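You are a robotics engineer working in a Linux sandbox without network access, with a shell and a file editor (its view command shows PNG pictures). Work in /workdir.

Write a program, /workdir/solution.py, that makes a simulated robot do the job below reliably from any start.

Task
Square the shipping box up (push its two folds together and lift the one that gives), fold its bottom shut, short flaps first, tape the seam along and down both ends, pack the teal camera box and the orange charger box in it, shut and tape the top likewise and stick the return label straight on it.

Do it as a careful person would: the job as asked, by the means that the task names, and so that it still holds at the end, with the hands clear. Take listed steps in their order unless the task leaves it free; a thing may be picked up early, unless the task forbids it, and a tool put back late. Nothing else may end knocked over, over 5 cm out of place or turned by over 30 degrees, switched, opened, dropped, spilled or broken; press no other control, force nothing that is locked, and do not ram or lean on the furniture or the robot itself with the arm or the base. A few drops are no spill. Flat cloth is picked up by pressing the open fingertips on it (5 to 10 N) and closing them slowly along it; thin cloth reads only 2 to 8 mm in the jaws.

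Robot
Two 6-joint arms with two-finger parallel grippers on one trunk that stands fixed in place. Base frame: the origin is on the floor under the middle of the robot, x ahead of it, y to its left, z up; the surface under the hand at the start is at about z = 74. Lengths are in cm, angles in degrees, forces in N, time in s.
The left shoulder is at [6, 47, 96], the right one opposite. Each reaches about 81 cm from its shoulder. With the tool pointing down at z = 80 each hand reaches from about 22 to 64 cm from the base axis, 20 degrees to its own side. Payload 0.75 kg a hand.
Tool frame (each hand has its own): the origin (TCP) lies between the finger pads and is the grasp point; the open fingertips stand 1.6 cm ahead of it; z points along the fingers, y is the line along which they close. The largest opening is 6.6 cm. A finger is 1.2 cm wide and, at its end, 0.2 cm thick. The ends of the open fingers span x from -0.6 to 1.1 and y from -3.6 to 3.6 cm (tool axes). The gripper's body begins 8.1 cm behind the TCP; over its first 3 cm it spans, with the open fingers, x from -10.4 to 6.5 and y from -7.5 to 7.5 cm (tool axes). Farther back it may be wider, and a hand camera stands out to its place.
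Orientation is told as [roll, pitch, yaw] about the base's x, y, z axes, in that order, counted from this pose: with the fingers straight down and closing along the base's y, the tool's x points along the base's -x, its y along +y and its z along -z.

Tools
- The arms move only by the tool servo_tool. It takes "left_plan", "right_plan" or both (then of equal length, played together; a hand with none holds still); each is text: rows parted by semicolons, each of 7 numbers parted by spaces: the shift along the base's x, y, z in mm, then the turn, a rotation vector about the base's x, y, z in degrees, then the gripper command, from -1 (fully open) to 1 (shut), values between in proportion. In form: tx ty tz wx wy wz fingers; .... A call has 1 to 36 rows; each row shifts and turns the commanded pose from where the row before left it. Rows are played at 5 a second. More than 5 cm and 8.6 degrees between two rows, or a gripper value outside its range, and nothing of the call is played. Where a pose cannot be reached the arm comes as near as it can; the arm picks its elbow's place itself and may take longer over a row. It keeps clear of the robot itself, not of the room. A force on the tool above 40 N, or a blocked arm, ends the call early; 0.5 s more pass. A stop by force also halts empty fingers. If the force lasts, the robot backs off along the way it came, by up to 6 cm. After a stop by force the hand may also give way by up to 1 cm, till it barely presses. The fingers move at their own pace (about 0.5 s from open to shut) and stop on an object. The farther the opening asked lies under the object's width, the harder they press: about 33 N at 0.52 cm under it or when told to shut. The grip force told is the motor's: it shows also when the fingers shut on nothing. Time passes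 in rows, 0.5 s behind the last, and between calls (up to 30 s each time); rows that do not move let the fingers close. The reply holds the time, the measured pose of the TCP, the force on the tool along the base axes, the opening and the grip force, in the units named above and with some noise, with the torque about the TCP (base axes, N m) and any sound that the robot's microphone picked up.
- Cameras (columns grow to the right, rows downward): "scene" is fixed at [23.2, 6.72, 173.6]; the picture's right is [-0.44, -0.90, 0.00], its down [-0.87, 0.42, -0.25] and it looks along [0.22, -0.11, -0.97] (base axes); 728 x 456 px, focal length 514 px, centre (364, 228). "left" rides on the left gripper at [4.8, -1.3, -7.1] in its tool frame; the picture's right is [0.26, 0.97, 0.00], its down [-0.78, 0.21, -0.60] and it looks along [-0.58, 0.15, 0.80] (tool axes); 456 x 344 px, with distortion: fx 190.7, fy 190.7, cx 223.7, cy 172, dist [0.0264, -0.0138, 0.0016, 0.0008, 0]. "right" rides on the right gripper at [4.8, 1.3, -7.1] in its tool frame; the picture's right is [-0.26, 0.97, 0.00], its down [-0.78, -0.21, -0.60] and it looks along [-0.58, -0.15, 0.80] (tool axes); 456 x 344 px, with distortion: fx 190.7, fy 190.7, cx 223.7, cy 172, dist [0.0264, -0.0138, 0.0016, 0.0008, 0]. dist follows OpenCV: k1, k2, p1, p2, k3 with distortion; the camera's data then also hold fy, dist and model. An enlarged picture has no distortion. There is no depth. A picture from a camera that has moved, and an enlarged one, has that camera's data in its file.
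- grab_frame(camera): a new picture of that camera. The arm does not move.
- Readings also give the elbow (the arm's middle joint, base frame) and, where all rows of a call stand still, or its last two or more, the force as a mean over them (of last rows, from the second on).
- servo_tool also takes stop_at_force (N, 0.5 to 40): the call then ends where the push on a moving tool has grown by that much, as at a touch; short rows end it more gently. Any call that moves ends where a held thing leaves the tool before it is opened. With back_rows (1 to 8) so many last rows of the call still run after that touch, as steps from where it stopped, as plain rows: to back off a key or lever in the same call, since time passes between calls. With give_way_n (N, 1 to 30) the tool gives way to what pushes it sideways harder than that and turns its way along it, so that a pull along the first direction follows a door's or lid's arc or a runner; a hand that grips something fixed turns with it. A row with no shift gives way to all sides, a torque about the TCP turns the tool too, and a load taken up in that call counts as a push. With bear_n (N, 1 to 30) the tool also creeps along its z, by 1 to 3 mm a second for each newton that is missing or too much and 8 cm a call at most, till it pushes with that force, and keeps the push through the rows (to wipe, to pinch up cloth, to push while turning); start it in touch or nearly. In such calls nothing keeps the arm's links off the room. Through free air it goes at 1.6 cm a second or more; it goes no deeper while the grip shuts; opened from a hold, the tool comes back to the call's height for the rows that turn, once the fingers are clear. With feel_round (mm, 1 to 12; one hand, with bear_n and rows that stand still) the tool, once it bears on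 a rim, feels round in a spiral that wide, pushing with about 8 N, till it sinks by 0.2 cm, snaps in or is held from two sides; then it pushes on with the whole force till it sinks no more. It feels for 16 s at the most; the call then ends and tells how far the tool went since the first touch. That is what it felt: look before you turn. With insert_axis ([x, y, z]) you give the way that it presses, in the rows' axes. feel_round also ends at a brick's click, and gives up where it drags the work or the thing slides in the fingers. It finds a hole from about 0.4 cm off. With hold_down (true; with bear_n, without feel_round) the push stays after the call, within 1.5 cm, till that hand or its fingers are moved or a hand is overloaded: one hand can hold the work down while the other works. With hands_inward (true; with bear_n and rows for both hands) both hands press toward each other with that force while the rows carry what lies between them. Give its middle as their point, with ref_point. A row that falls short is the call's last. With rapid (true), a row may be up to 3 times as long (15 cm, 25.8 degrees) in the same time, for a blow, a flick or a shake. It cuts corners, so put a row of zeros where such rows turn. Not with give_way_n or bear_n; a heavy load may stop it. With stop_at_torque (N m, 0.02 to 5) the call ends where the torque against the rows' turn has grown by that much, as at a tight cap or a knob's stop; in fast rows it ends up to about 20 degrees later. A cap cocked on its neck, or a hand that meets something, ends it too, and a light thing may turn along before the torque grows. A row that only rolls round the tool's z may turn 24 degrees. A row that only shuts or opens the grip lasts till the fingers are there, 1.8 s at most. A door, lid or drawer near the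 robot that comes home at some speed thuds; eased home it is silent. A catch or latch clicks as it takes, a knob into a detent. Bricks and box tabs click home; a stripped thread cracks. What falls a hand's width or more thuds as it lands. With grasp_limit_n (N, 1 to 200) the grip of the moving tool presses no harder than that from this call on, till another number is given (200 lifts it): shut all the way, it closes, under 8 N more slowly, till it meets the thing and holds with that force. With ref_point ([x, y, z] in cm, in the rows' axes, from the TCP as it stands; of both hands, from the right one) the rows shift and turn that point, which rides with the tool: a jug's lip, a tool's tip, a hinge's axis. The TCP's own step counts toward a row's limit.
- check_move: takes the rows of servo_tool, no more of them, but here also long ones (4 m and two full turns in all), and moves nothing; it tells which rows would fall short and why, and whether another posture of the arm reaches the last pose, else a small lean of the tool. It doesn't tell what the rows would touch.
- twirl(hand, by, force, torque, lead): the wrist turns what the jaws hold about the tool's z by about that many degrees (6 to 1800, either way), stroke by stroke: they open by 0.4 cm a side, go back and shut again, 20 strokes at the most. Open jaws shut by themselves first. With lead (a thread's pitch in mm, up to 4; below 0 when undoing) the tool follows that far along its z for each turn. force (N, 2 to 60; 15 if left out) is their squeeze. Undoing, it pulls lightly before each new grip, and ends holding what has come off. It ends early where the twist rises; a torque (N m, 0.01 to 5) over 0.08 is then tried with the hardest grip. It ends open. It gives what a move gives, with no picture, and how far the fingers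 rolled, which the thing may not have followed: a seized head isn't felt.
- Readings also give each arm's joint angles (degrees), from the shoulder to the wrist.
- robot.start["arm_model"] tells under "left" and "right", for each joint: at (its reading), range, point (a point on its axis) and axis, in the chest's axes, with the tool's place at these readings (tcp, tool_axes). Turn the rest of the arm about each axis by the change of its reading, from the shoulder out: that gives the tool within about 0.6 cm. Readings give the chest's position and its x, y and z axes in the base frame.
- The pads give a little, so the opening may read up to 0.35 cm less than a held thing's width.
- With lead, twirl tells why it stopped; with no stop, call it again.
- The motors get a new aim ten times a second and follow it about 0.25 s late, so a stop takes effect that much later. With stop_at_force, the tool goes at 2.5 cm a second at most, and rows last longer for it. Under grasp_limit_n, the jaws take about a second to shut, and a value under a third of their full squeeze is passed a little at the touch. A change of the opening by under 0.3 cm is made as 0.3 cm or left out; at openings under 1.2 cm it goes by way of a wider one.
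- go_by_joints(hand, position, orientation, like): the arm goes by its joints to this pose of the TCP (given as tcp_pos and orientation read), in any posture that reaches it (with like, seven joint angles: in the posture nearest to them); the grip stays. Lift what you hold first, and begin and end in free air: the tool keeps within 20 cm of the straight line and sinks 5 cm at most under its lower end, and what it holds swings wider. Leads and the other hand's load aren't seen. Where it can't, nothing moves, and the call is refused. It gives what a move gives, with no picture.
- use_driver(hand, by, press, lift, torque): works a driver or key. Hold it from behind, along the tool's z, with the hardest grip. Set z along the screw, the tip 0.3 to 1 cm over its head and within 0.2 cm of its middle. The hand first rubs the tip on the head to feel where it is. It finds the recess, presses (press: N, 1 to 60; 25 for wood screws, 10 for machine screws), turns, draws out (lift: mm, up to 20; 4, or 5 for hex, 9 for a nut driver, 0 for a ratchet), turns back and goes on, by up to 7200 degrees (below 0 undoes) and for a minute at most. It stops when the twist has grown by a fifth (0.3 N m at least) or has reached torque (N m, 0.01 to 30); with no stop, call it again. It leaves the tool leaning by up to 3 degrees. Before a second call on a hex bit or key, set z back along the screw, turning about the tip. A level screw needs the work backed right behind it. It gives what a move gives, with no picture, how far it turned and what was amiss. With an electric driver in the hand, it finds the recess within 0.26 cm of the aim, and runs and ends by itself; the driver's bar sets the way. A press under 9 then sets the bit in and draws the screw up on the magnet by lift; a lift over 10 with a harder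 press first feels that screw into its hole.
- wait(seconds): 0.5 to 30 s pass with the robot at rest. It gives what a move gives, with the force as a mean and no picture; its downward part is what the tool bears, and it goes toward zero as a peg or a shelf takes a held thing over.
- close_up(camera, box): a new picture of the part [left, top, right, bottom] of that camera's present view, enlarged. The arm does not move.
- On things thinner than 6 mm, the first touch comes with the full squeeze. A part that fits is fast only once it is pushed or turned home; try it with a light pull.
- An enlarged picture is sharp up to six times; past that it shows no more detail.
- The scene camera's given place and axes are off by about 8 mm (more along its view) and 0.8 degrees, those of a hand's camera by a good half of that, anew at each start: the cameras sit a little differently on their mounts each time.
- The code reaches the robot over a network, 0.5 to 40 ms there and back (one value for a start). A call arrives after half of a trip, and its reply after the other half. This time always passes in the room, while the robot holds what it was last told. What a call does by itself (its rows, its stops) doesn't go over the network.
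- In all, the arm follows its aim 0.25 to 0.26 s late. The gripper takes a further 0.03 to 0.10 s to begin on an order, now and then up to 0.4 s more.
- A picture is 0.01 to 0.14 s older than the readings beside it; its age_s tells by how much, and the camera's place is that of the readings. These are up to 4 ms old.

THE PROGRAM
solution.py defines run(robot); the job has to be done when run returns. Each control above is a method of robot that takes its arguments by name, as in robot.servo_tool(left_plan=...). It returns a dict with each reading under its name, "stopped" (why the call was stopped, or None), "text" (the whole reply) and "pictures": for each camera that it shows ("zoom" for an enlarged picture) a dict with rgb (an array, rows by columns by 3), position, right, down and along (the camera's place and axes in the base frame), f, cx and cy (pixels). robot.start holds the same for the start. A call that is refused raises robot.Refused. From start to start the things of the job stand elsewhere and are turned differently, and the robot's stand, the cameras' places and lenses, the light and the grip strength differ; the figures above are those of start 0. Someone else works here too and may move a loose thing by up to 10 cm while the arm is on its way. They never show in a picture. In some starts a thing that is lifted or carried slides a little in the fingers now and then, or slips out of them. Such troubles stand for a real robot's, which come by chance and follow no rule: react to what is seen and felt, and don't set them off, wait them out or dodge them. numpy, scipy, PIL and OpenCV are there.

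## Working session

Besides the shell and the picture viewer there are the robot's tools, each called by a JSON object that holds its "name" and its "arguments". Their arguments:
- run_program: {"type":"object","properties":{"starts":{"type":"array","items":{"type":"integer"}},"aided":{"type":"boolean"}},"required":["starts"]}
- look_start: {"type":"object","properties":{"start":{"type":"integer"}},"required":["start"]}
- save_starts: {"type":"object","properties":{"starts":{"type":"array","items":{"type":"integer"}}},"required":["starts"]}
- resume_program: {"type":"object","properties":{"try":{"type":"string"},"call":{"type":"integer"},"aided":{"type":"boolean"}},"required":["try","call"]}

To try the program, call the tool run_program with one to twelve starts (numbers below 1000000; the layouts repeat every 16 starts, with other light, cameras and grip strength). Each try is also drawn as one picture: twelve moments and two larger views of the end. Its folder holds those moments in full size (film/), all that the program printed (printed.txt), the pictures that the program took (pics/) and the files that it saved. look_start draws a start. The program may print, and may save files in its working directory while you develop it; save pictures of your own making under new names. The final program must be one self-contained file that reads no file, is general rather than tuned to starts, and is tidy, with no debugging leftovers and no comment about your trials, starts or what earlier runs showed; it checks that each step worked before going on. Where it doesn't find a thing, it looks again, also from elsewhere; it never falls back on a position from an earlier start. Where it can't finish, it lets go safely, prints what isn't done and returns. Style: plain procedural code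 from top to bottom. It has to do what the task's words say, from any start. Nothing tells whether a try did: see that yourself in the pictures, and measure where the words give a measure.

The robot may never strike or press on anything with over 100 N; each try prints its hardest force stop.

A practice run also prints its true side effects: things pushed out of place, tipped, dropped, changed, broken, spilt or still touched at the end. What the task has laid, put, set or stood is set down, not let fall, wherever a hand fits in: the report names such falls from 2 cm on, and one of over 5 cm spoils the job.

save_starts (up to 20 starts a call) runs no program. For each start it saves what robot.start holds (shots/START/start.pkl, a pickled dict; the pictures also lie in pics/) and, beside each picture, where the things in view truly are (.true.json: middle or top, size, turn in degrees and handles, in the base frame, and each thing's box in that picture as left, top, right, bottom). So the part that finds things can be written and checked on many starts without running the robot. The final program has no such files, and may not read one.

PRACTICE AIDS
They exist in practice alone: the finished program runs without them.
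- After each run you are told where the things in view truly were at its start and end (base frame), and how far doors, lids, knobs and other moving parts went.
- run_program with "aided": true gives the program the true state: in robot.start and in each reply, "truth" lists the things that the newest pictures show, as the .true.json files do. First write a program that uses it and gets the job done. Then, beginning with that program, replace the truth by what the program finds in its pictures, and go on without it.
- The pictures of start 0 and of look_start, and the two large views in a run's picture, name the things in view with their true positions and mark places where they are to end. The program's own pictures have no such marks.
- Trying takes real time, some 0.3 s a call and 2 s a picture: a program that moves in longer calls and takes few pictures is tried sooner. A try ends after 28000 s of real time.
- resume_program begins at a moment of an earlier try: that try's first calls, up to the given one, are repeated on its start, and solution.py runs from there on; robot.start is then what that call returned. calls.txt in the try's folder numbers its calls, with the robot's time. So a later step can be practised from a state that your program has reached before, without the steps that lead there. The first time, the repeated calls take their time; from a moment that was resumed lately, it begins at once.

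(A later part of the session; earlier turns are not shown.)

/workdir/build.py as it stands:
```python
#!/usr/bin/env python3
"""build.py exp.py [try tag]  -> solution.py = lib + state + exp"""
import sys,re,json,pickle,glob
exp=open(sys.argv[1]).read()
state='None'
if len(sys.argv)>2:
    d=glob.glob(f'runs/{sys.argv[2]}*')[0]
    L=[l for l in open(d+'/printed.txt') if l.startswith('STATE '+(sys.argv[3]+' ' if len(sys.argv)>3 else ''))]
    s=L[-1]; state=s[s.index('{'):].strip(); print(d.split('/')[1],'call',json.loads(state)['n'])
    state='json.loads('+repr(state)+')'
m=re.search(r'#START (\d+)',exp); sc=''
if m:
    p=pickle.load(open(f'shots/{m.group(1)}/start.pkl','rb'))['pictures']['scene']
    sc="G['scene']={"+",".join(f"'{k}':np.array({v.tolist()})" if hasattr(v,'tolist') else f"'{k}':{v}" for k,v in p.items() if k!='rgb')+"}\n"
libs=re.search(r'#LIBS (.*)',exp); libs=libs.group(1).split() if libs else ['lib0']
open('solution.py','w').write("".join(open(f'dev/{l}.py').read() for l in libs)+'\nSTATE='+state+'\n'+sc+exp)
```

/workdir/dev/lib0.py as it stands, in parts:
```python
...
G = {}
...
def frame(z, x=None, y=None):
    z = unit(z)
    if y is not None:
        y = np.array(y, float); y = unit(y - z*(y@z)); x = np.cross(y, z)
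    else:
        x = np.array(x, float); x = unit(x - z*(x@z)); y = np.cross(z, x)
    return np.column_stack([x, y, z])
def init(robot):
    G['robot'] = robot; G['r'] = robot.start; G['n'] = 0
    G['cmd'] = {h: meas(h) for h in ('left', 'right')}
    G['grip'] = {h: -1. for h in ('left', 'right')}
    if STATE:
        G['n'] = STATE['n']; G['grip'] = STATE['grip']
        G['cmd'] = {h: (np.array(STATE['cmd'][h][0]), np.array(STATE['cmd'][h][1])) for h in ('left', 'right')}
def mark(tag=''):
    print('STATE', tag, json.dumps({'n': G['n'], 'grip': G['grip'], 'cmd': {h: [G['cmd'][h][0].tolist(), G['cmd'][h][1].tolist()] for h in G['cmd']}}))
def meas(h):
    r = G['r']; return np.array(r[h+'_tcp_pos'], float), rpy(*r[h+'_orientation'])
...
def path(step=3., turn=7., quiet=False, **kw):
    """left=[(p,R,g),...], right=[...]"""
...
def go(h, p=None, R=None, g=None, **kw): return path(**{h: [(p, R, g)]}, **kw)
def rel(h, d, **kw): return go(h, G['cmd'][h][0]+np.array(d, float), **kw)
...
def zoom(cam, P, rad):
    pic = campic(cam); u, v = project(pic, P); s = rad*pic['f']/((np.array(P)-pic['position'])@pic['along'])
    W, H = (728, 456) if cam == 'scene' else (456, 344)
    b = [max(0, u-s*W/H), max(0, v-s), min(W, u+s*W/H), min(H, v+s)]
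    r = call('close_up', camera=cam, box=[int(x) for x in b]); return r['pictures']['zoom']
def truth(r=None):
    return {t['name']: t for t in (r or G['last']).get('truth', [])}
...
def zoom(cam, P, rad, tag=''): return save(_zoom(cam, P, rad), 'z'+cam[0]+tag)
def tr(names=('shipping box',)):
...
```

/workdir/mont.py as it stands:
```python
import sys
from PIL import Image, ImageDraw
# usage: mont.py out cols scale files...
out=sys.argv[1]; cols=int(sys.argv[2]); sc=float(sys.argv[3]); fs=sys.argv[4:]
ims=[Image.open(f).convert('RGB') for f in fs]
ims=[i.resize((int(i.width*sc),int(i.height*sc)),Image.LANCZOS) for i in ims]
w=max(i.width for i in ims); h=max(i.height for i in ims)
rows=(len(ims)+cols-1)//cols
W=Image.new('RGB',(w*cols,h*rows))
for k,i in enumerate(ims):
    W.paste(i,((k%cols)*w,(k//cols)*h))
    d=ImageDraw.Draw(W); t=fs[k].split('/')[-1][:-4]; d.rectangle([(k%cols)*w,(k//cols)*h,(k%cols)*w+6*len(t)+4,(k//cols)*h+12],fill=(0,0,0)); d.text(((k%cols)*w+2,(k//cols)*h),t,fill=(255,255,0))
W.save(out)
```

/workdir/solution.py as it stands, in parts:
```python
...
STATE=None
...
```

{"name": "run_program", "arguments": {"starts": [8], "aided": true}}

```text
start 8: the program ran to its end; ended at 13 s after 9 calls; force stops 1, the hardest at 40 N; side effects: ct camera is still touched; picture: runs/004_start8/film.png
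truly, at the start (base frame, cm): shipping box middle [41.5, -21.5, 74.2], turned -90.0 degrees; teal camera box middle [39.5, 7.5, 76.1], turned -90.0 degrees; shipping box inside top [37.0, -21.5, 82.3], turned -90.0 degrees; orange charger box middle [31.6, 2.5, 75.7], turned -109.0 degrees; return label middle [53.9, 7.5, 81.5], turned -90.0 degrees; shipping box back wall middle [41.5, -37.5, 75.1], turned to 178.0 degrees (shut 90.0, open 0.0); shipping box back bottom flap middle [32.4, -37.5, 75.1], turned to 0.0 degrees (shut 90.0, open 0.0); shipping box back top flap middle [50.6, -37.5, 75.1], turned to 0.0 degrees (shut 90.0, open 0.0); shipping box left wall middle [41.5, -18.5, 74.8], turned to 2.0 degrees (shut 90.0, open 0.0); shipping box front bottom flap middle [32.4, -21.5, 74.2], turned to 0.0 degrees (shut 90.0, open 0.0); shipping box front top flap middle [50.6, -21.5, 74.2], turned to 0.0 degrees (shut 90.0, open 0.0); shipping box left bottom flap middle [32.8, -18.5, 74.8], turned to 0.0 degrees (shut 90.0, open 0.0); shipping box left top flap middle [50.2, -18.5, 74.8], turned to 0.0 degrees (shut 90.0, open 0.0); shipping box leaflet middle [73.5, -25.5, 87.3], turned -90.0 degrees; red tape gun middle [44.5, -60.5, 76.9], turned 10.0 degrees; label feeder middle [56.5, 7.5, 77.7], turned -90.0 degrees
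truly, at the end (base frame, cm): shipping box middle [41.5, -21.5, 74.2], turned -90.0 degrees; teal camera box middle [39.7, 7.1, 76.1], turned -89.0 degrees; shipping box inside top [37.0, -21.5, 82.3], turned -90.0 degrees; orange charger box middle [31.6, 2.5, 75.7], turned -109.0 degrees; return label middle [53.9, 7.5, 81.5], turned -90.0 degrees; shipping box left wall middle [41.5, -18.5, 74.8], turned to 2.0 degrees (shut 90.0, open 0.0); shipping box right wall middle [41.5, -40.5, 74.5], turned to 2.0 degrees (shut 90.0, open 0.0); shipping box left bottom flap middle [32.8, -18.5, 74.8], turned to 0.0 degrees (shut 90.0, open 0.0); red tape gun middle [44.5, -60.5, 76.9], turned 10.0 degrees; shipping box left top flap middle [50.2, -18.5, 74.8], turned to 0.0 degrees (shut 90.0, open 0.0); shipping box back wall middle [41.5, -37.5, 75.1], turned to 178.0 degrees (shut 90.0, open 0.0); shipping box right top flap middle [50.2, -40.5, 74.5], turned to -0.0 degrees (shut 90.0, open 0.0); shipping box right bottom flap middle [32.8, -40.5, 74.5], turned to -0.0 degrees (shut 90.0, open 0.0); shipping box front bottom flap middle [32.4, -21.5, 74.2], turned to 0.0 degrees (shut 90.0, open 0.0); shipping box front top flap middle [50.6, -21.5, 74.2], turned to 0.0 degrees (shut 90.0, open 0.0); shipping box back top flap middle [50.6, -37.5, 75.1], turned to 0.0 degrees (shut 90.0, open 0.0)
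truly, parts that move: shipping box back wall turns from 90 (shut) to 0 (open) degrees: 178 at the start, 178 to 178 on the way, 178 at the end; shipping box back bottom flap turns from 90 (shut) to 0 (open) degrees: 0 at the start, 0 to 0 on the way, 0 at the end; shipping box back top flap turns from 90 (shut) to 0 (open) degrees: 0 at the start, 0 to 0 on the way, 0 at the end; shipping box left wall turns from 90 (shut) to 0 (open) degrees: 2 at the start, 2 to 2 on the way, 2 at the end; shipping box front bottom flap turns from 90 (shut) to 0 (open) degrees: 0 at the start, 0 to 0 on the way, 0 at the end; shipping box front top flap turns from 90 (shut) to 0 (open) degrees: 0 at the start, 0 to 0 on the way, 0 at the end; shipping box left bottom flap turns from 90 (shut) to 0 (open) degrees: 0 at the start, 0 to 0 on the way, 0 at the end; shipping box left top flap turns from 90 (shut) to 0 (open) degrees: 0 at the start, 0 to 0 on the way, 0 at the end
[1]  t=2.5 L p=[ 28.2   33.15 112.65] e=[0.2  0.15 0.65] rpy=[ 0.   0.4 -0.2] eR=[-0.8  -0.1   0.11] F=[6.1, -4.4, 4.6] w=6.6 g=0.1 
[2] STOP t=5.7 R p=[ 56.8  -54.29  87.26] e=[0.08 2.77 2.92] rpy=[ 6.1 23.9 14.6] eR=[ -0.49 -12.21  -1.51] F=[-21.3, 1.8, -2.0] w=6.6 g=0.0 stopped in row 12 (right hand): the force on the tool passed its limit at 40 N (the readings are from after the stop); the commanded pose is now the measured one
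    >> stops so far: 1, the hardest at 40 N
    >> stopped in row 12 (right hand): the force on the tool passed its limit at 40 N (the readings are from after the stop); the commanded pose is now the measured one
[5]  t=7.5 R p=[ 41.75 -59.79  90.6 ] e=[ 0.03  0.27 -0.74] rpy=[11.9 37.6 18.4] eR=[ 0.31  2.34 -0.72] F=[14.2, -3.2, -2.1] w=6.6 g=0.1 
    >> stops so far: 1, the hardest at 40 N
[7]  t=11.3 L p=[40.97 -6.75 90.85] e=[-0.53  1.12 -0.28] rpy=[-44.7   0.7   0.2] eR=[0.3 0.7 0.2] F=[-9.7, 10.5, 1.8] w=0.0 g=26.2 
[7]  t=11.3 R p=[ 41.26 -49.39  95.13] e=[-0.24  0.03 -0.49] rpy=[55.9  2.7  1. ] eR=[0.88 2.71 0.98] F=[9.9, -5.5, -3.1] w=6.6 g=0.2 
    >> stops so far: 1, the hardest at 40 N
[8]  t=12.9 L p=[41.61 -7.4  78.75] e=[0.11 0.47 1.62] rpy=[-46.3   0.3   1.1] eR=[-1.3   0.29  1.1 ] F=[-8.0, 12.1, 19.3] w=0.0 g=25.9 
[8]  t=12.9 R p=[ 40.99 -49.29  83.92] e=[-0.51  0.13  0.3 ] rpy=[55.5  1.4  0.8] eR=[0.49 1.4  0.79] F=[1.9, -1.2, 4.7] w=6.6 g=0.0 
    >> stops so far: 1, the hardest at 40 N
STATE  {"n": 9, "grip": {"left": 1, "right": -1}, "cmd": {"left": [[41.5, -7.868629150101524, 77.13137084989847], [[-1.0, 0.0, 0.0], [0.0, 0.7071067811865476, -0.7071067811865475], [0.0, -0.7071067811865475, -0.7071067811865476]]], "right": [[41.5, -49.417841030903936, 83.62092404431534], [[-1.0, 0.0, 0.0], [0.0, 0.5735764363510462, 0.8191520442889918], [0.0, 0.8191520442889918, -0.5735764363510462]]]}}
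```

```bash
cd /workdir; cat > m <<'EOF'
#!/bin/bash
# m RUN cols scale [pattern]  -> pics/m.png
d=$(ls -d /workdir/runs/$1* | head -1); python3 /workdir/mont.py /workdir/pics/m.png $2 $3 $(ls $d/${4:-p[0-9]*}.png)
EOF
chmod +x m; ./m 004 2 1
```

```text
(no output)
```

View /workdir/pics/m.png

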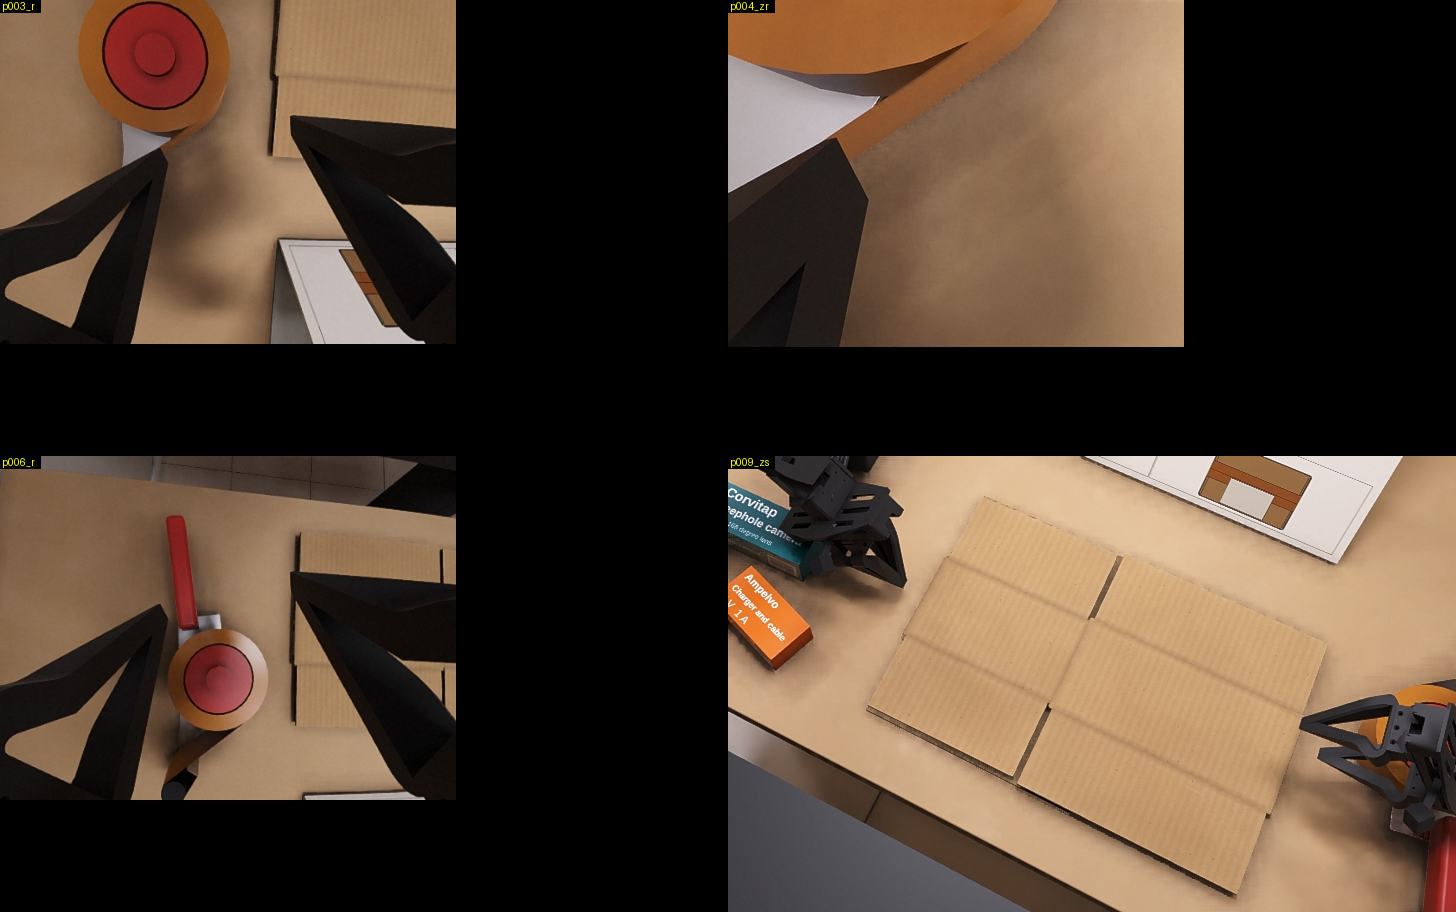

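```bash
cd /workdir; cat >> dev/lib0.py <<'EOF'
def tip(p, R): return np.array(p, float)-1.6*R[:, 2]
def sd(a): return np.sin(np.radians(a))
def cd(a): return np.cos(np.radians(a))
Z = np.array([0, 0, 1.])
def show(tag='', hands=('left', 'right')):
    r = G['r']
    for h in hands:
        p, R = meas(h); c, Rc = G['cmd'][h]
        f = lambda v, n=1: ' '.join(f'{x:.{n}f}' for x in v)
        print(f"[{G['n']}]{tag} {h[0].upper()} p={f(p)} e={f(p-c)} eR={f(np.degrees(Rot.from_matrix(R@Rc.T).as_rotvec()),0)} F={f(r[h+'_contact_force'],0)} w={r[h+'_width']}")
    for l in r['text'].split('\n'):
        k = l.split(':')[0]
        if not (k.startswith(('left', 'right', 'chest', 'clock', 'stops so'))): print('    >>', l[:150])
EOF
cat > dev/e3.py <<'EOF'
#START 10
def run(robot):
    init(robot)
    c=np.array([36.6,-3.7,74]); yaw=-82; u=-np.array([cd(yaw),sd(yaw),0]); v=np.cross(u,Z)
    RL=frame(-u*sd(45)-Z*cd(45),x=-v); RR=frame(u*sd(20)-Z*cd(20),x=-v)
    L=c+u*11.2; Rr=c-u*27.2
    path(left=[(tip(L+u*1.5+Z*8,RL),RL,1)],right=[(tip(Rr-u*1.5+Z*8,RR),RR,1)])
    for z in (3,1.5,1,0.5,0,-.5):
        path(left=[(tip(L+u*1.5+Z*z,RL),RL,1)],right=[(tip(Rr-u*1.5+Z*z,RR),RR,1)],step=.5)
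    zoom('scene',L,8); zoom('scene',Rr,8)
    for k in (0.5,0,-.5):
        path(left=[(tip(L+u*max(k,0)+Z*-.2,RL),RL,1)],right=[(tip(Rr-u*k+Z*-.2,RR),RR,1)],step=.3); tr()
    for a in (8,16,30,45,60,75,90):
        P=c-u*11+(-u*cd(a)+Z*sd(a))*15.6+u*.3-Z*.6
        go('right',tip(P,RR),step=.5); tr()
        if a in (16,45,90): zoom('scene',c-u*8+Z*5,22)
    mark()
EOF
python3 build.py dev/e3.py
```

```text
(no output)
```

{"name": "run_program", "arguments": {"starts": [10], "aided": true}}

```text
start 10: the program ran to its end; ended at 27 s after 22 calls; force stops 0; side effects: none; picture: runs/005_start10/film.png
truly, at the start (base frame, cm): shipping box middle [36.6, -3.7, 74.2], turned -82.0 degrees; teal camera box middle [41.8, 31.0, 76.1], turned -112.0 degrees; shipping box inside top [32.2, -4.3, 82.3], turned -82.0 degrees; orange charger box middle [32.7, 27.7, 75.7], turned -89.0 degrees; return label middle [57.7, 27.4, 81.5], turned -110.0 degrees; shipping box left wall middle [36.2, -0.7, 74.8], turned to 2.0 degrees (shut 90.0, open 0.0); shipping box left bottom flap middle [27.5, -1.9, 74.8], turned to 0.0 degrees (shut 90.0, open 0.0); shipping box front bottom flap middle [27.5, -4.9, 74.2], turned to 0.0 degrees (shut 90.0, open 0.0); shipping box back wall middle [38.8, -19.5, 75.1], turned to 178.0 degrees (shut 90.0, open 0.0); shipping box back bottom flap middle [29.7, -20.8, 75.1], turned to 0.0 degrees (shut 90.0, open 0.0); shipping box left top flap middle [44.8, 0.5, 74.8], turned to 0.0 degrees (shut 90.0, open 0.0); shipping box front top flap middle [45.6, -2.5, 74.2], turned to 0.0 degrees (shut 90.0, open 0.0); shipping box back top flap middle [47.8, -18.3, 75.1], turned to 0.0 degrees (shut 90.0, open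 0.0); label feeder middle [60.2, 26.5, 77.7], turned -110.0 degrees; shipping box leaflet middle [70.0, -5.6, 87.3], turned -94.0 degrees; red tape gun middle [43.5, -44.0, 76.9], turned 10.0 degrees
truly, at the end (base frame, cm): shipping box middle [36.5, -2.8, 74.2], turned -83.0 degrees; teal camera box middle [41.8, 31.0, 76.1], turned -112.0 degrees; shipping box inside top [32.1, -3.3, 82.3], turned -83.0 degrees; orange charger box middle [32.7, 27.8, 75.7], turned -89.0 degrees; return label middle [57.7, 27.4, 81.5], turned -110.0 degrees; shipping box left wall middle [36.1, 0.2, 74.8], turned to 2.0 degrees (shut 90.0, open 0.0); shipping box left top flap middle [44.8, 1.3, 74.8], turned to 0.0 degrees (shut 90.0, open 0.0); shipping box left bottom flap middle [27.5, -0.9, 74.8], turned to 0.0 degrees (shut 90.0, open 0.0); shipping box front top flap middle [45.6, -1.6, 74.2], turned to 0.0 degrees (shut 90.0, open 0.0); shipping box back wall middle [38.5, -18.6, 75.1], turned to 178.0 degrees (shut 90.0, open 0.0); shipping box front bottom flap middle [27.4, -3.9, 74.2], turned to 0.0 degrees (shut 90.0, open 0.0); shipping box back bottom flap middle [29.4, -19.8, 75.1], turned to 0.0 degrees (shut 90.0, open 0.0); shipping box back top flap middle [47.6, -17.5, 75.1], turned to 0.0 degrees (shut 90.0, open 0.0); label feeder middle [60.2, 26.5, 77.7], turned -110.0 degrees; red tape gun middle [43.5, -44.0, 76.9], turned 10.0 degrees; shipping box leaflet middle [70.0, -5.6, 87.3], turned -94.0 degrees
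truly, parts that move: shipping box left wall turns from 90 (shut) to 0 (open) degrees: 2 at the start, 2 to 2 on the way, 2 at the end; shipping box left bottom flap turns from 90 (shut) to 0 (open) degrees: 0 at the start, 0 to 0 on the way, 0 at the end; shipping box front bottom flap turns from 90 (shut) to 0 (open) degrees: 0 at the start, 0 to 0 on the way, 0 at the end; shipping box back wall turns from 90 (shut) to 0 (open) degrees: 178 at the start, 178 to 178 on the way, 178 at the end; shipping box back bottom flap turns from 90 (shut) to 0 (open) degrees: 0 at the start, 0 to 0 on the way, 0 at the end; shipping box left top flap turns from 90 (shut) to 0 (open) degrees: 0 at the start, 0 to 0 on the way, 0 at the end; shipping box front top flap turns from 90 (shut) to 0 (open) degrees: 0 at the start, 0 to 0 on the way, 0 at the end; shipping box back top flap turns from 90 (shut) to 0 (open) degrees: 0 at the start, 0 to 0 on the way, 0 at the end
9.1 75.0 e=0.2 0.6 0.0 eR=0 0 1 F=-5 8 8 w=0.0
[12] R p=40.4 -32.5 75.8 e=-0.0 -1.8 0.5 eR=1 1 -3 F=-5 -12 12 w=0.0
      T  | shipping c=[36.6, -3.7, 74.2] yaw=-82.0 tilt=0 sz=[22.0, 10.1, 0.4] z=[74.0, 74.3] in=[32.2, -4.3, 82.3],-82.0 Lw=2 Lt=0 Kw=178 Lb=0 Kb=0 Ft=0 Kt=0 Fb=0
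[13] R p=39.6 -30.4 76.7 e=-0.7 -0.3 -0.4 eR=1 1 -1 F=0 0 -8 w=0.0
      T  | shipping c=[36.5, -2.8, 74.2] yaw=-83.0 tilt=0 sz=[22.0, 10.1, 0.4] z=[74.0, 74.3] in=[32.1, -3.4, 82.3],-83.0 Lw=2 Kw=178 Lt=0 Lb=0 Kb=0 Ft=0 Kt=0 Fb=0
[14] R p=39.6 -30.0 78.9 e=-0.6 -0.3 -0.3 eR=1 1 -1 F=-0 0 -8 w=0.0
      T  | shipping c=[36.5, -2.8, 74.2] yaw=-83.0 tilt=0 sz=[22.0, 10.1, 0.4] z=[74.0, 74.3] in=[32.1, -3.3, 82.3],-83.0 Lw=2 Kw=178 Lt=0 Lb=0 Kb=0 Ft=0 Kt=0 Fb=0
[16] R p=39.5 -28.5 82.3 e=-0.6 -0.3 -0.4 eR=1 1 -1 F=1 0 -7 w=0.0
      T  | shipping c=[36.5, -2.8, 74.2] yaw=-83.0 tilt=0 sz=[22.0, 10.1, 0.4] z=[74.0, 74.3] in=[32.1, -3.3, 82.3],-83.0 Lw=2 Kw=178 Lt=0 Lb=0 Ft=0 Kb=0 Kt=0 Fb=0
[17] R p=39.2 -26.1 85.5 e=-0.5 -0.3 -0.4 eR=0 1 -1 F=2 0 -7 w=0.0
      T  | shipping c=[36.5, -2.8, 74.2] yaw=-83.0 tilt=0 sz=[22.0, 10.1, 0.4] z=[74.0, 74.3] in=[32.1, -3.3, 82.3],-83.0 Lw=2 Lt=0 Kw=178 Lb=0 Ft=0 Kb=0 Kt=0 Fb=0
[19] R p=38.8 -22.8 88.0 e=-0.4 -0.3 -0.4 eR=0 1 -1 F=1 0 -7 w=0.0
      T  | shipping c=[36.5, -2.8, 74.2] yaw=-83.0 tilt=0 sz=[22.0, 10.1, 0.4] z=[74.0, 74.3] in=[32.1, -3.3, 82.3],-83.0 Lw=2 Lt=0 Kw=178 Lb=0 Ft=0 Kb=0 Fb=0 Kt=0
[20] R p=38.4 -19.1 90.0 e=-0.3 -0.3 0.1 eR=0 0 -1 F=-5 -2 -3 w=0.0
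      T  | shipping c=[36.5, -2.8, 74.2] yaw=-83.0 tilt=0 sz=[22.0, 10.1, 0.4] z=[74.0, 74.3] in=[32.1, -3.3, 82.3],-83.0 Lw=2 Lt=0 Lb=0 Kw=178 Ft=0 Fb=0 Kb=0 Kt=0
[21] R p=38.0 -15.2 90.9 e=-0.2 -0.3 0.4 eR=1 0 -1 F=-8 -5 -0 w=0.0
      T  | shipping c=[36.5, -2.8, 74.2] yaw=-83.0 tilt=0 sz=[22.0, 10.1, 0.4] z=[74.0, 74.3] in=[32.1, -3.3, 82.3],-83.0 Lw=2 Lt=0 Lb=0 Ft=0 Kw=178 Fb=0 Kb=0 Kt=0
STATE  {"n": 22, "grip": {"left": 1, "right": 1}, "cmd": {"left": [[34.883804879731066, 8.51136279646506, 74.93137084989847], [[-0.9902680687415704, -0.09841024344762231, 0.0984102434476223], [-0.13917310096006547, 0.7002252665996707, -0.7002252665996705], [-4.599218658181082e-18, -0.7071067811865476, -0.7071067811865476]]], "right": [[38.1653121865726, -14.837774938417724, 90.50350819325746], [[-0.9902680687415704, -0.13077993598406576, -0.04760000393743935], [-0.13917310096006547, 0.9305475967963663, 0.3386916268018251], [-7.705352917995606e-18, 0.34202014332566877, -0.9396926207859084]]]}}
```

```bash
cd /workdir; ./m 005 3 .8
```

```text
(no output)
```

View /workdir/pics/m.png

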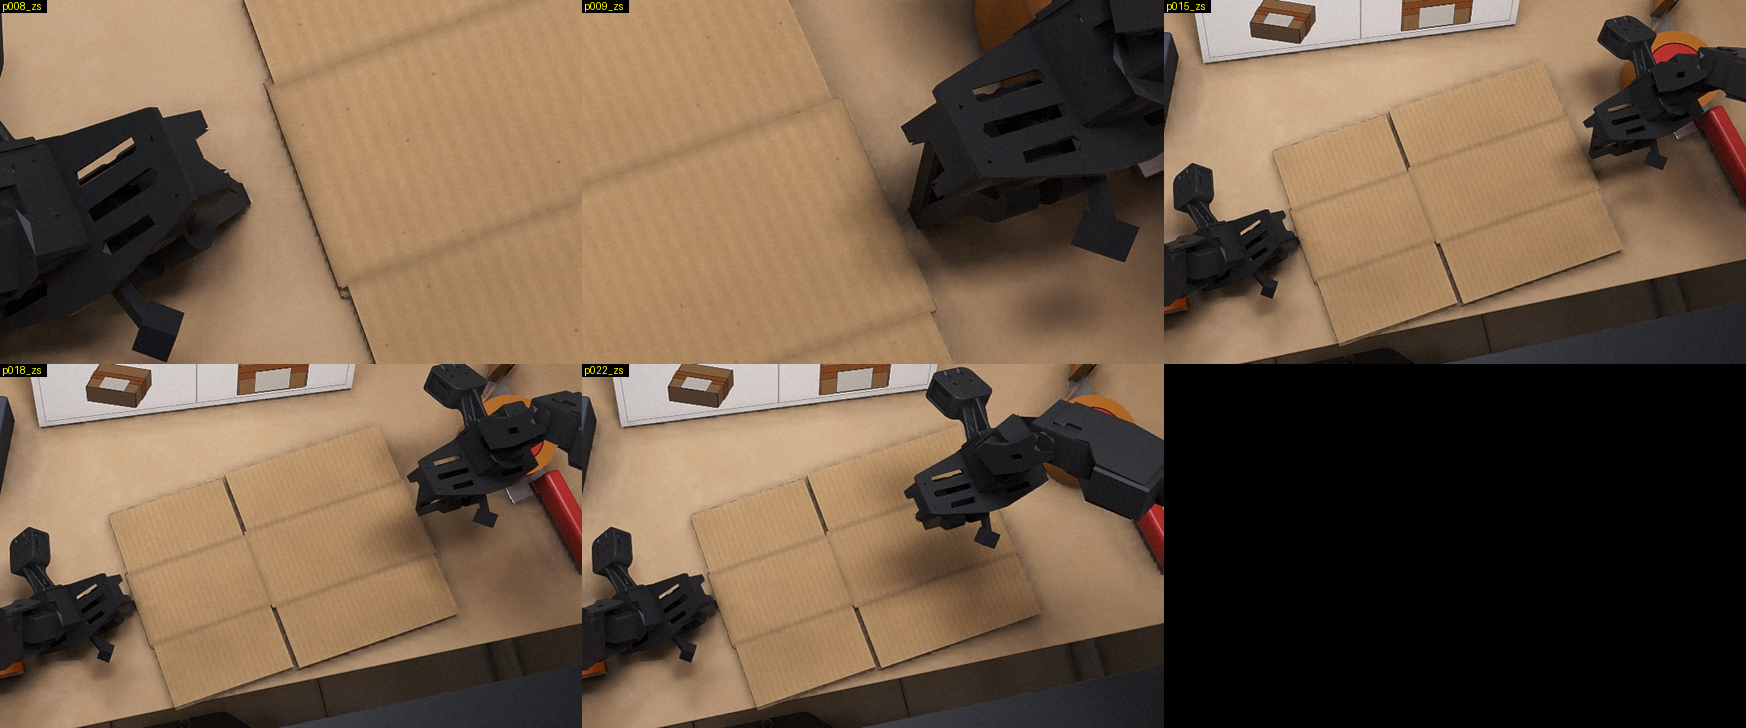

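```bash
cd /workdir; grep -v " T " runs/005_start10/printed.txt | head -22; cat >> dev/lib0.py <<'EOF'
def print(*a, **k):
    import builtins
    with open('log.txt', 'a') as f: builtins.print(*a, file=f, **k)
EOF
sed -i "s#/printed.txt#/log.txt#" build.py
cat > l <<'EOF'
#!/bin/bash
d=$(ls -d /workdir/runs/$1* | head -1); sed -E 's/^(STATE [^{]*)\{"n": ([0-9]+).*/\1 \2/' $d/log.txt | cut -c1-${2:-200}
EOF
chmod +x l
```

```text
[1] L p=34.5 10.2 83.1 e=-0.1 0.2 -0.0 eR=0 -0 0 F=-2 1 2 w=0.0
[1] R p=40.5 -32.6 84.3 e=-0.2 0.0 0.8 eR=1 -0 -0 F=2 1 4 w=0.0
[2] L p=34.5 10.4 78.0 e=-0.2 0.4 -0.1 eR=1 0 1 F=-6 4 6 w=0.0
[2] R p=40.5 -32.6 79.3 e=-0.1 0.1 0.8 eR=1 -0 -0 F=2 -1 5 w=0.0
[3] L p=34.5 10.4 76.6 e=-0.2 0.4 -0.1 eR=1 0 1 F=-5 5 6 w=0.0
[3] R p=40.6 -32.6 77.8 e=-0.1 0.1 0.8 eR=1 -0 -0 F=1 0 4 w=0.0
[4] L p=34.4 10.4 76.1 e=-0.2 0.4 -0.1 eR=1 0 1 F=-5 5 6 w=0.0
[4] R p=40.5 -32.6 77.3 e=-0.2 0.1 0.8 eR=1 -0 -0 F=1 1 4 w=0.0
[5] L p=34.4 10.4 75.6 e=-0.3 0.4 -0.0 eR=1 0 1 F=-4 4 5 w=0.0
[5] R p=40.5 -32.6 76.8 e=-0.2 0.1 0.8 eR=1 -0 -0 F=2 -0 4 w=0.0
[6] L p=34.4 10.4 75.0 e=-0.3 0.4 -0.1 eR=1 0 1 F=-5 4 6 w=0.0
[6] R p=40.4 -32.6 76.3 e=-0.2 0.1 0.8 eR=1 -0 -0 F=2 0 4 w=0.0
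[7] L p=34.4 10.4 75.0 e=-0.2 0.4 0.4 eR=0 -0 1 F=-9 12 17 w=0.0
[7] R p=40.4 -32.6 75.8 e=-0.3 0.1 0.8 eR=1 -0 -0 F=0 -1 4 w=0.0
[10] L p=34.9 9.8 75.0 e=0.1 0.8 0.1 eR=0 0 1 F=-6 8 4 w=0.0
[10] R p=40.4 -32.5 75.8 e=-0.2 -0.9 0.5 eR=1 0 -2 F=-5 -5 8 w=0.0
[11] L p=35.1 9.2 75.0 e=0.2 0.7 0.1 eR=0 0 1 F=-6 10 9 w=0.0
[11] R p=40.4 -32.5 75.8 e=-0.1 -1.3 0.5 eR=1 1 -2 F=-0 -8 6 w=0.0
[12] L p=35.1 9.1 75.0 e=0.2 0.6 0.0 eR=0 0 1 F=-5 8 8 w=0.0
[12] R p=40.4 -32.5 75.8 e=-0.0 -1.8 0.5 eR=1 1 -3 F=-5 -12 12 w=0.0
[13] R p=39.6 -30.4 76.7 e=-0.7 -0.3 -0.4 eR=1 1 -1 F=0 0 -8 w=0.0
[14] R p=39.6 -30.0 78.9 e=-0.6 -0.3 -0.3 eR=1 1 -1 F=-0 0 -8 w=0.0
```

```bash
cd /workdir; cat > dev/e3.py <<'EOF'
#START 10
def run(robot):
    init(robot)
    c=np.array([36.6,-3.7,74]); yaw=-82; u=-np.array([cd(yaw),sd(yaw),0]); v=np.cross(u,Z)
    RL=frame(-u*sd(45)-Z*cd(45),x=-v); RR=frame(u*sd(20)-Z*cd(20),x=-v)
    L=c+u*11.2; Rr=c-u*27.2
    path(left=[(tip(L+u*1+Z*8,RL),RL,1)],right=[(tip(Rr-u*1.5+Z*8,RR),RR,1)])
    path(left=[(tip(L+u*0+Z*-.5,RL),RL,1)],right=[(tip(Rr-u*1.5-Z*.5,RR),RR,1)],step=1)
    for k in (0,1,1.5,2,2.5):
        path(right=[(tip(Rr+u*k+Z*-.1,RR),RR,1)],step=.3); tr()
    for a in (4,8,16,30,45,60,75,90):
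        P=c-u*11+(-u*cd(a)+Z*sd(a))*16+u*max(1.,2.5-a/15)-Z*.2
        go('right',tip(P,RR),step=.5); tr()
        if a in (16,45,90): zoom('scene',c-u*8+Z*5,22)
    mark()
EOF
python3 build.py dev/e3.py
```

```text
(no output)
```

{"name": "run_program", "arguments": {"starts": [10], "aided": true}}

```text
start 10: the program ran to its end; ended at 26 s after 18 calls; force stops 0; side effects: parcel is still touched; parcel right is still touched; parcel left is still touched; picture: runs/006_start10/film.png
truly, at the start (base frame, cm): shipping box middle [36.6, -3.7, 74.2], turned -82.0 degrees; teal camera box middle [41.8, 31.0, 76.1], turned -112.0 degrees; shipping box inside top [32.2, -4.3, 82.3], turned -82.0 degrees; orange charger box middle [32.7, 27.7, 75.7], turned -89.0 degrees; return label middle [57.7, 27.4, 81.5], turned -110.0 degrees; shipping box left wall middle [36.2, -0.7, 74.8], turned to 2.0 degrees (shut 90.0, open 0.0); shipping box left bottom flap middle [27.5, -1.9, 74.8], turned to 0.0 degrees (shut 90.0, open 0.0); shipping box front bottom flap middle [27.5, -4.9, 74.2], turned to 0.0 degrees (shut 90.0, open 0.0); shipping box back wall middle [38.8, -19.5, 75.1], turned to 178.0 degrees (shut 90.0, open 0.0); shipping box back bottom flap middle [29.7, -20.8, 75.1], turned to 0.0 degrees (shut 90.0, open 0.0); shipping box left top flap middle [44.8, 0.5, 74.8], turned to 0.0 degrees (shut 90.0, open 0.0); shipping box front top flap middle [45.6, -2.5, 74.2], turned to 0.0 degrees (shut 90.0, open 0.0); shipping box back top flap middle [47.8, -18.3, 75.1], turned to 0.0 degrees (shut 90.0, open 0.0); label feeder middle [60.2, 26.5, 77.7], turned -110.0 degrees; shipping box leaflet middle [70.0, -5.6, 87.3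], turned -94.0 degrees; red tape gun middle [43.5, -44.0, 76.9], turned 10.0 degrees
truly, at the end (base frame, cm): shipping box middle [38.4, -0.7, 78.3], turned -77.0 degrees; teal camera box middle [41.8, 31.0, 76.1], turned -112.0 degrees; shipping box inside top [33.3, 1.2, 85.9], turned -77.0 degrees; orange charger box middle [32.7, 27.7, 75.7], turned -89.0 degrees; return label middle [57.7, 27.4, 81.5], turned -110.0 degrees; shipping box left wall middle [37.7, 2.2, 77.8], turned to 2.0 degrees (shut 90.0, open 0.0); shipping box right wall middle [42.4, -17.8, 85.7], turned to 2.0 degrees (shut 90.0, open 0.0); shipping box left top flap middle [46.2, 4.3, 77.8], turned to 0.0 degrees (shut 90.0, open 0.0); shipping box right bottom flap middle [33.9, -19.8, 85.7], turned to -0.0 degrees (shut 90.0, open 0.0); shipping box back wall middle [41.7, -14.8, 85.2], turned to 178.0 degrees (shut 90.0, open 0.0); shipping box left bottom flap middle [29.2, 0.2, 77.8], turned to 0.0 degrees (shut 90.0, open 0.0); shipping box front top flap middle [47.3, 1.4, 78.3], turned to 0.0 degrees (shut 90.0, open 0.0); shipping box back bottom flap middle [32.8, -16.9, 85.2], turned to 0.0 degrees (shut 90.0, open 0.0); shipping box front bottom flap middle [29.5, -2.8, 78.3], turned to -0.0 degrees (shut 90.0, open 0.0); shipping box back top flap middle [50.6, -12.7, 85.2], turned to 0.0 degrees (shut 90.0, open 0.0); red tape gun middle [43.5, -44.0, 76.9], turned 10.0 degrees
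truly, parts that move: shipping box left wall turns from 90 (shut) to 0 (open) degrees: 2 at the start, 2 to 2 on the way, 2 at the end; shipping box left bottom flap turns from 90 (shut) to 0 (open) degrees: 0 at the start, 0 to 0 on the way, 0 at the end; shipping box front bottom flap turns from 90 (shut) to 0 (open) degrees: 0 at the start, 0 to 0 on the way, -0 at the end; shipping box back wall turns from 90 (shut) to 0 (open) degrees: 178 at the start, 178 to 178 on the way, 178 at the end; shipping box back bottom flap turns from 90 (shut) to 0 (open) degrees: 0 at the start, 0 to 0 on the way, 0 at the end; shipping box left top flap turns from 90 (shut) to 0 (open) degrees: 0 at the start, 0 to 0 on the way, 0 at the end; shipping box front top flap turns from 90 (shut) to 0 (open) degrees: 0 at the start, 0 to 0 on the way, 0 at the end; shipping box back top flap turns from 90 (shut) to 0 (open) degrees: 0 at the start, 0 to 0 on the way, 0 at the end
```

```bash
cd /workdir; ./m 006 3 .8; ./l 006 | sed 's/sz=.*in=/in=/'
```

```text
[1] L p=34.5 9.8 83.0 e=-0.3 0.3 -0.1 eR=1 0 0 F=-6 5 3 w=0.0
[1] R p=40.5 -32.6 84.3 e=-0.2 0.0 0.8 eR=1 -0 -0 F=2 1 4 w=0.0
[2] L p=34.9 8.9 75.0 e=-0.0 0.4 0.4 eR=0 -0 1 F=-9 10 15 w=0.0
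[2] R p=40.4 -32.6 75.8 e=-0.2 0.1 0.8 eR=1 -0 -0 F=1 -0 5 w=0.0
[3] R p=39.9 -31.4 75.8 e=-0.5 -0.2 0.4 eR=1 1 -0 F=-3 -2 2 w=0.0
      T  | shipping c=[36.6, -3.7, 74.2] yaw=-82.0 tilt=0 in=[32.2, -4.3, 82.3],-82.0 Lw=2 Kw=178 Lt=0 Lb=0 Kb=0 Kt=0 Ft=0 Fb=0
[4] R p=39.8 -30.5 75.8 e=-0.5 -0.3 0.4 eR=1 1 -0 F=-2 -2 2 w=0.0
      T  | shipping c=[36.5, -2.8, 74.2] yaw=-82.0 tilt=0 in=[32.1, -3.4, 82.4],-82.0 Lw=2 Kw=178 Lt=0 Lb=0 Kb=0 Ft=0 Kt=0 Fb=0
[5] R p=40.0 -30.5 75.9 e=-0.3 -0.8 0.5 eR=1 0 -1 F=-5 -5 3 w=0.0
      T  | shipping c=[36.5, -2.8, 74.2] yaw=-82.0 tilt=0 in=[32.1, -3.5, 82.4],-82.0 Lw=2 Kw=178 Lt=0 Lb=0 Kb=0 Ft=0 Kt=0 Fb=0
[6] R p=40.1 -30.4 75.9 e=-0.1 -1.2 0.5 eR=1 0 -2 F=-6 -8 5 w=0.0
      T  | shipping c=[36.6, -2.8, 74.2] yaw=-82.0 tilt=0 in=[32.2, -3.4, 82.4],-82.0 Lw=2 Kw=178 Lt=0 Lb=0 Kb=0 Ft=0 Kt=0 Fb=0
[7] R p=40.2 -30.2 75.9 e=0.0 -1.5 0.5 eR=1 0 -2 F=-5 -10 4 w=0.0
      T  | shipping c=[36.7, -2.7, 74.2] yaw=-82.0 tilt=0 in=[32.3, -3.3, 82.4],-82.0 Lw=2 Kw=178 Lt=0 Lb=0 Kb=0 Ft=0 Kt=0 Fb=0
[8] R p=39.9 -30.2 76.0 e=-0.2 -1.5 -0.4 eR=0 1 -2 F=1 -6 -8 w=0.0
      T  | shipping c=[36.6, -2.7, 74.2] yaw=-82.0 tilt=0 in=[32.2, -3.3, 82.4],-82.0 Lw=2 Kw=178 Lt=0 Lb=0 Kb=0 Ft=0 Kt=0 Fb=0
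[9] R p=40.0 -30.2 77.1 e=-0.2 -1.3 -0.4 eR=0 1 -2 F=2 -6 -8 w=0.0
      T  | shipping c=[36.6, -2.7, 74.5] yaw=-82.0 tilt=2 in=[32.2, -3.0, 82.7],-82.0 Lw=2 Kw=178 Lt=0 Lb=0 Kb=0 Ft=0 Kt=0 Fb=0
[10] R p=39.9 -30.0 79.3 e=-0.3 -1.0 -0.4 eR=0 1 -2 F=1 -3 -6 w=0.0
      T  | shipping c=[36.6, -2.6, 75.2] yaw=-82.0 tilt=5 in=[32.1, -2.5, 83.3],-82.0 Lw=2 Kw=178 Lt=0 Lb=0 Kb=0 Ft=0 Kt=0 Fb=0
[12] R p=40.0 -29.4 82.8 e=0.0 -1.5 -0.5 eR=0 1 -2 F=1 -6 -6 w=0.0
      T  | shipping c=[36.7, -2.5, 76.2] yaw=-82.0 tilt=10 in=[32.1, -1.7, 84.2],-82.0 Lw=2 Lt=0 Kw=178 Lb=0 Ft=0 Kb=0 Kt=0 Fb=0
[13] R p=40.7 -28.4 86.2 e=1.1 -3.0 -0.4 eR=-1 1 -3 F=1 -14 -3 w=0.0
      T  | shipping c=[37.0, -2.2, 77.1] yaw=-80.0 tilt=16 in=[32.2, -0.8, 85.0],-80.0 Lw=2 Lt=0 Kw=178 Lb=0 Ft=0 Kb=0 Kt=0 Fb=0
[15] R p=41.8 -27.1 89.0 e=2.6 -5.1 -0.2 eR=-1 -1 -6 F=3 -22 2 w=0.0
      T  | shipping c=[37.4, -1.7, 77.9] yaw=-78.0 tilt=20 in=[32.5, 0.1, 85.6],-78.0 Lw=2 Lt=0 Kw=178 Lb=0 Ft=0 Kb=0 Kt=0 Fb=0
[16]STOP R p=42.2 -27.0 89.3 e=3.5 -8.8 -1.4 eR=-2 -1 -6 F=6 0 2 w=0.0
    >> stopped in row 4 (right hand): the arm was blocked; the commanded pose is now the measured one
      T  | shipping c=[37.5, -1.7, 78.0] yaw=-78.0 tilt=20 in=[32.5, 0.2, 85.7],-78.0 Lw=2 Lt=0 Kw=178 Lb=0 Ft=0 Kb=0 Kt=0 Fb=0
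[17]STOP R p=43.2 -25.7 90.5 e=5.2 -11.6 -0.8 eR=-2 -1 -6 F=6 1 1 w=0.0
    >> stopped in row 17 (right hand): the arm was blocked; the commanded pose is now the measured one
      T  | shipping c=[38.4, -0.7, 78.3] yaw=-77.0 tilt=22 in=[33.3, 1.3, 85.9],-77.0 Lw=2 Lt=0 Kw=178 Lb=0 Ft=0 Kb=0 Fb=-0 Kt=0
STATE   18
```

View /workdir/pics/m.png

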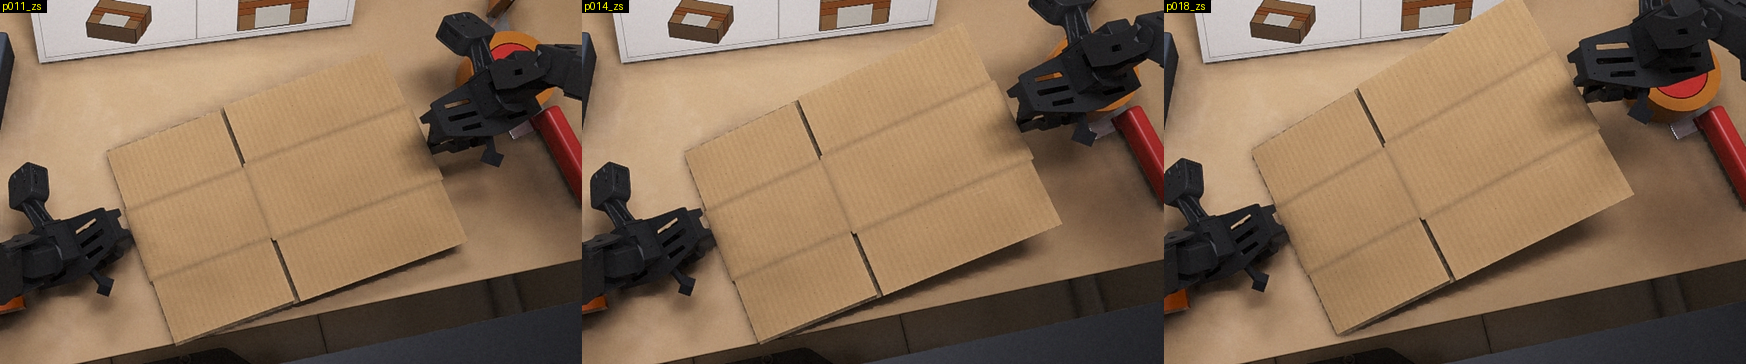

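```bash
cd /workdir; cat >> dev/lib0.py <<'EOF'
def tr():
    T = truth(); s = ''
    if 'shipping box' in T:
        t = T['shipping box']; s += f"c={t['centre']} yaw={t['yaw']:.0f} tilt={t['tilt']}"
    ab = {'left': 'L', 'right': 'R', 'front': 'F', 'back': 'K', 'wall': 'w', 'top': 't', 'bottom': 'b', 'flap': ''}
    s += ' '+' '.join(sorted((''.join(ab[w] for w in n.split()[2:])[::-1]+f"={t['now']:.0f}") for n, t in T.items() if 'now' in t))
    if 'shipping box inside' in T: t = T['shipping box inside']; s += f" in={t['top']},{t['yaw']:.0f}"
    print('      T', s)
def wall():
    T = truth()
    for n in ('left', 'right'):
        if f'shipping box {n} wall' in T: return T[f'shipping box {n} wall']['now']
    return 180-T['shipping box back wall']['now']
EOF
cat > dev/e3.py <<'EOF'
#START 10
def run(robot):
    init(robot)
    c=np.array([36.6,-3.7,74]); yaw=-82
    for tl,trr in ((15,15),(0,0),(0,30),(30,0)):
        print('tilts',tl,trr)
        u=-np.array([cd(yaw),sd(yaw),0]); v=np.cross(u,Z)
        RL=frame(-u*sd(tl)-Z*cd(tl),x=-v); RR=frame(u*sd(trr)-Z*cd(trr),x=-v)
        L=c+u*11.2; Rr=c-u*27.2
        path(left=[(tip(L+u*1+Z*5,RL),RL,1)],right=[(tip(Rr-u*1.5+Z*5,RR),RR,1)],quiet=True)
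        path(left=[(tip(L+u*0.5+Z*-1,RL),RL,1)],right=[(tip(Rr-u*1.5-Z*.5,RR),RR,1)],step=1)
        for k in (0.5,2,3.5):
            r=path(left=[(tip(L-u*k*.8+Z*-1,RL),RL,1)],right=[(tip(Rr+u*(k+.5)+Z*-.2,RR),RR,1)],step=.3); tr()
            if r['stopped'] or wall()>5: break
        for k in range(3):
            if wall()>5: break
            rel('right',Z*.8,step=.3); tr()
        if wall()>5: break
        rel('right',-Z*2,step=.5,quiet=True)
        path(left=[(meas('left')[0]+u*1,)],right=[(meas('right')[0]-u*1.5,)],quiet=True)
        path(left=[(meas('left')[0]+Z*5,)],right=[(meas('right')[0]+Z*5,)],quiet=True)
        t=truth().get('shipping box')
        if t: c=np.array(t['centre'][:2]+[74]); yaw=t['yaw']
    zoom('scene',c-u*8+Z*5,22)
    mark()
EOF
python3 build.py dev/e3.py
```

```text
(no output)
```

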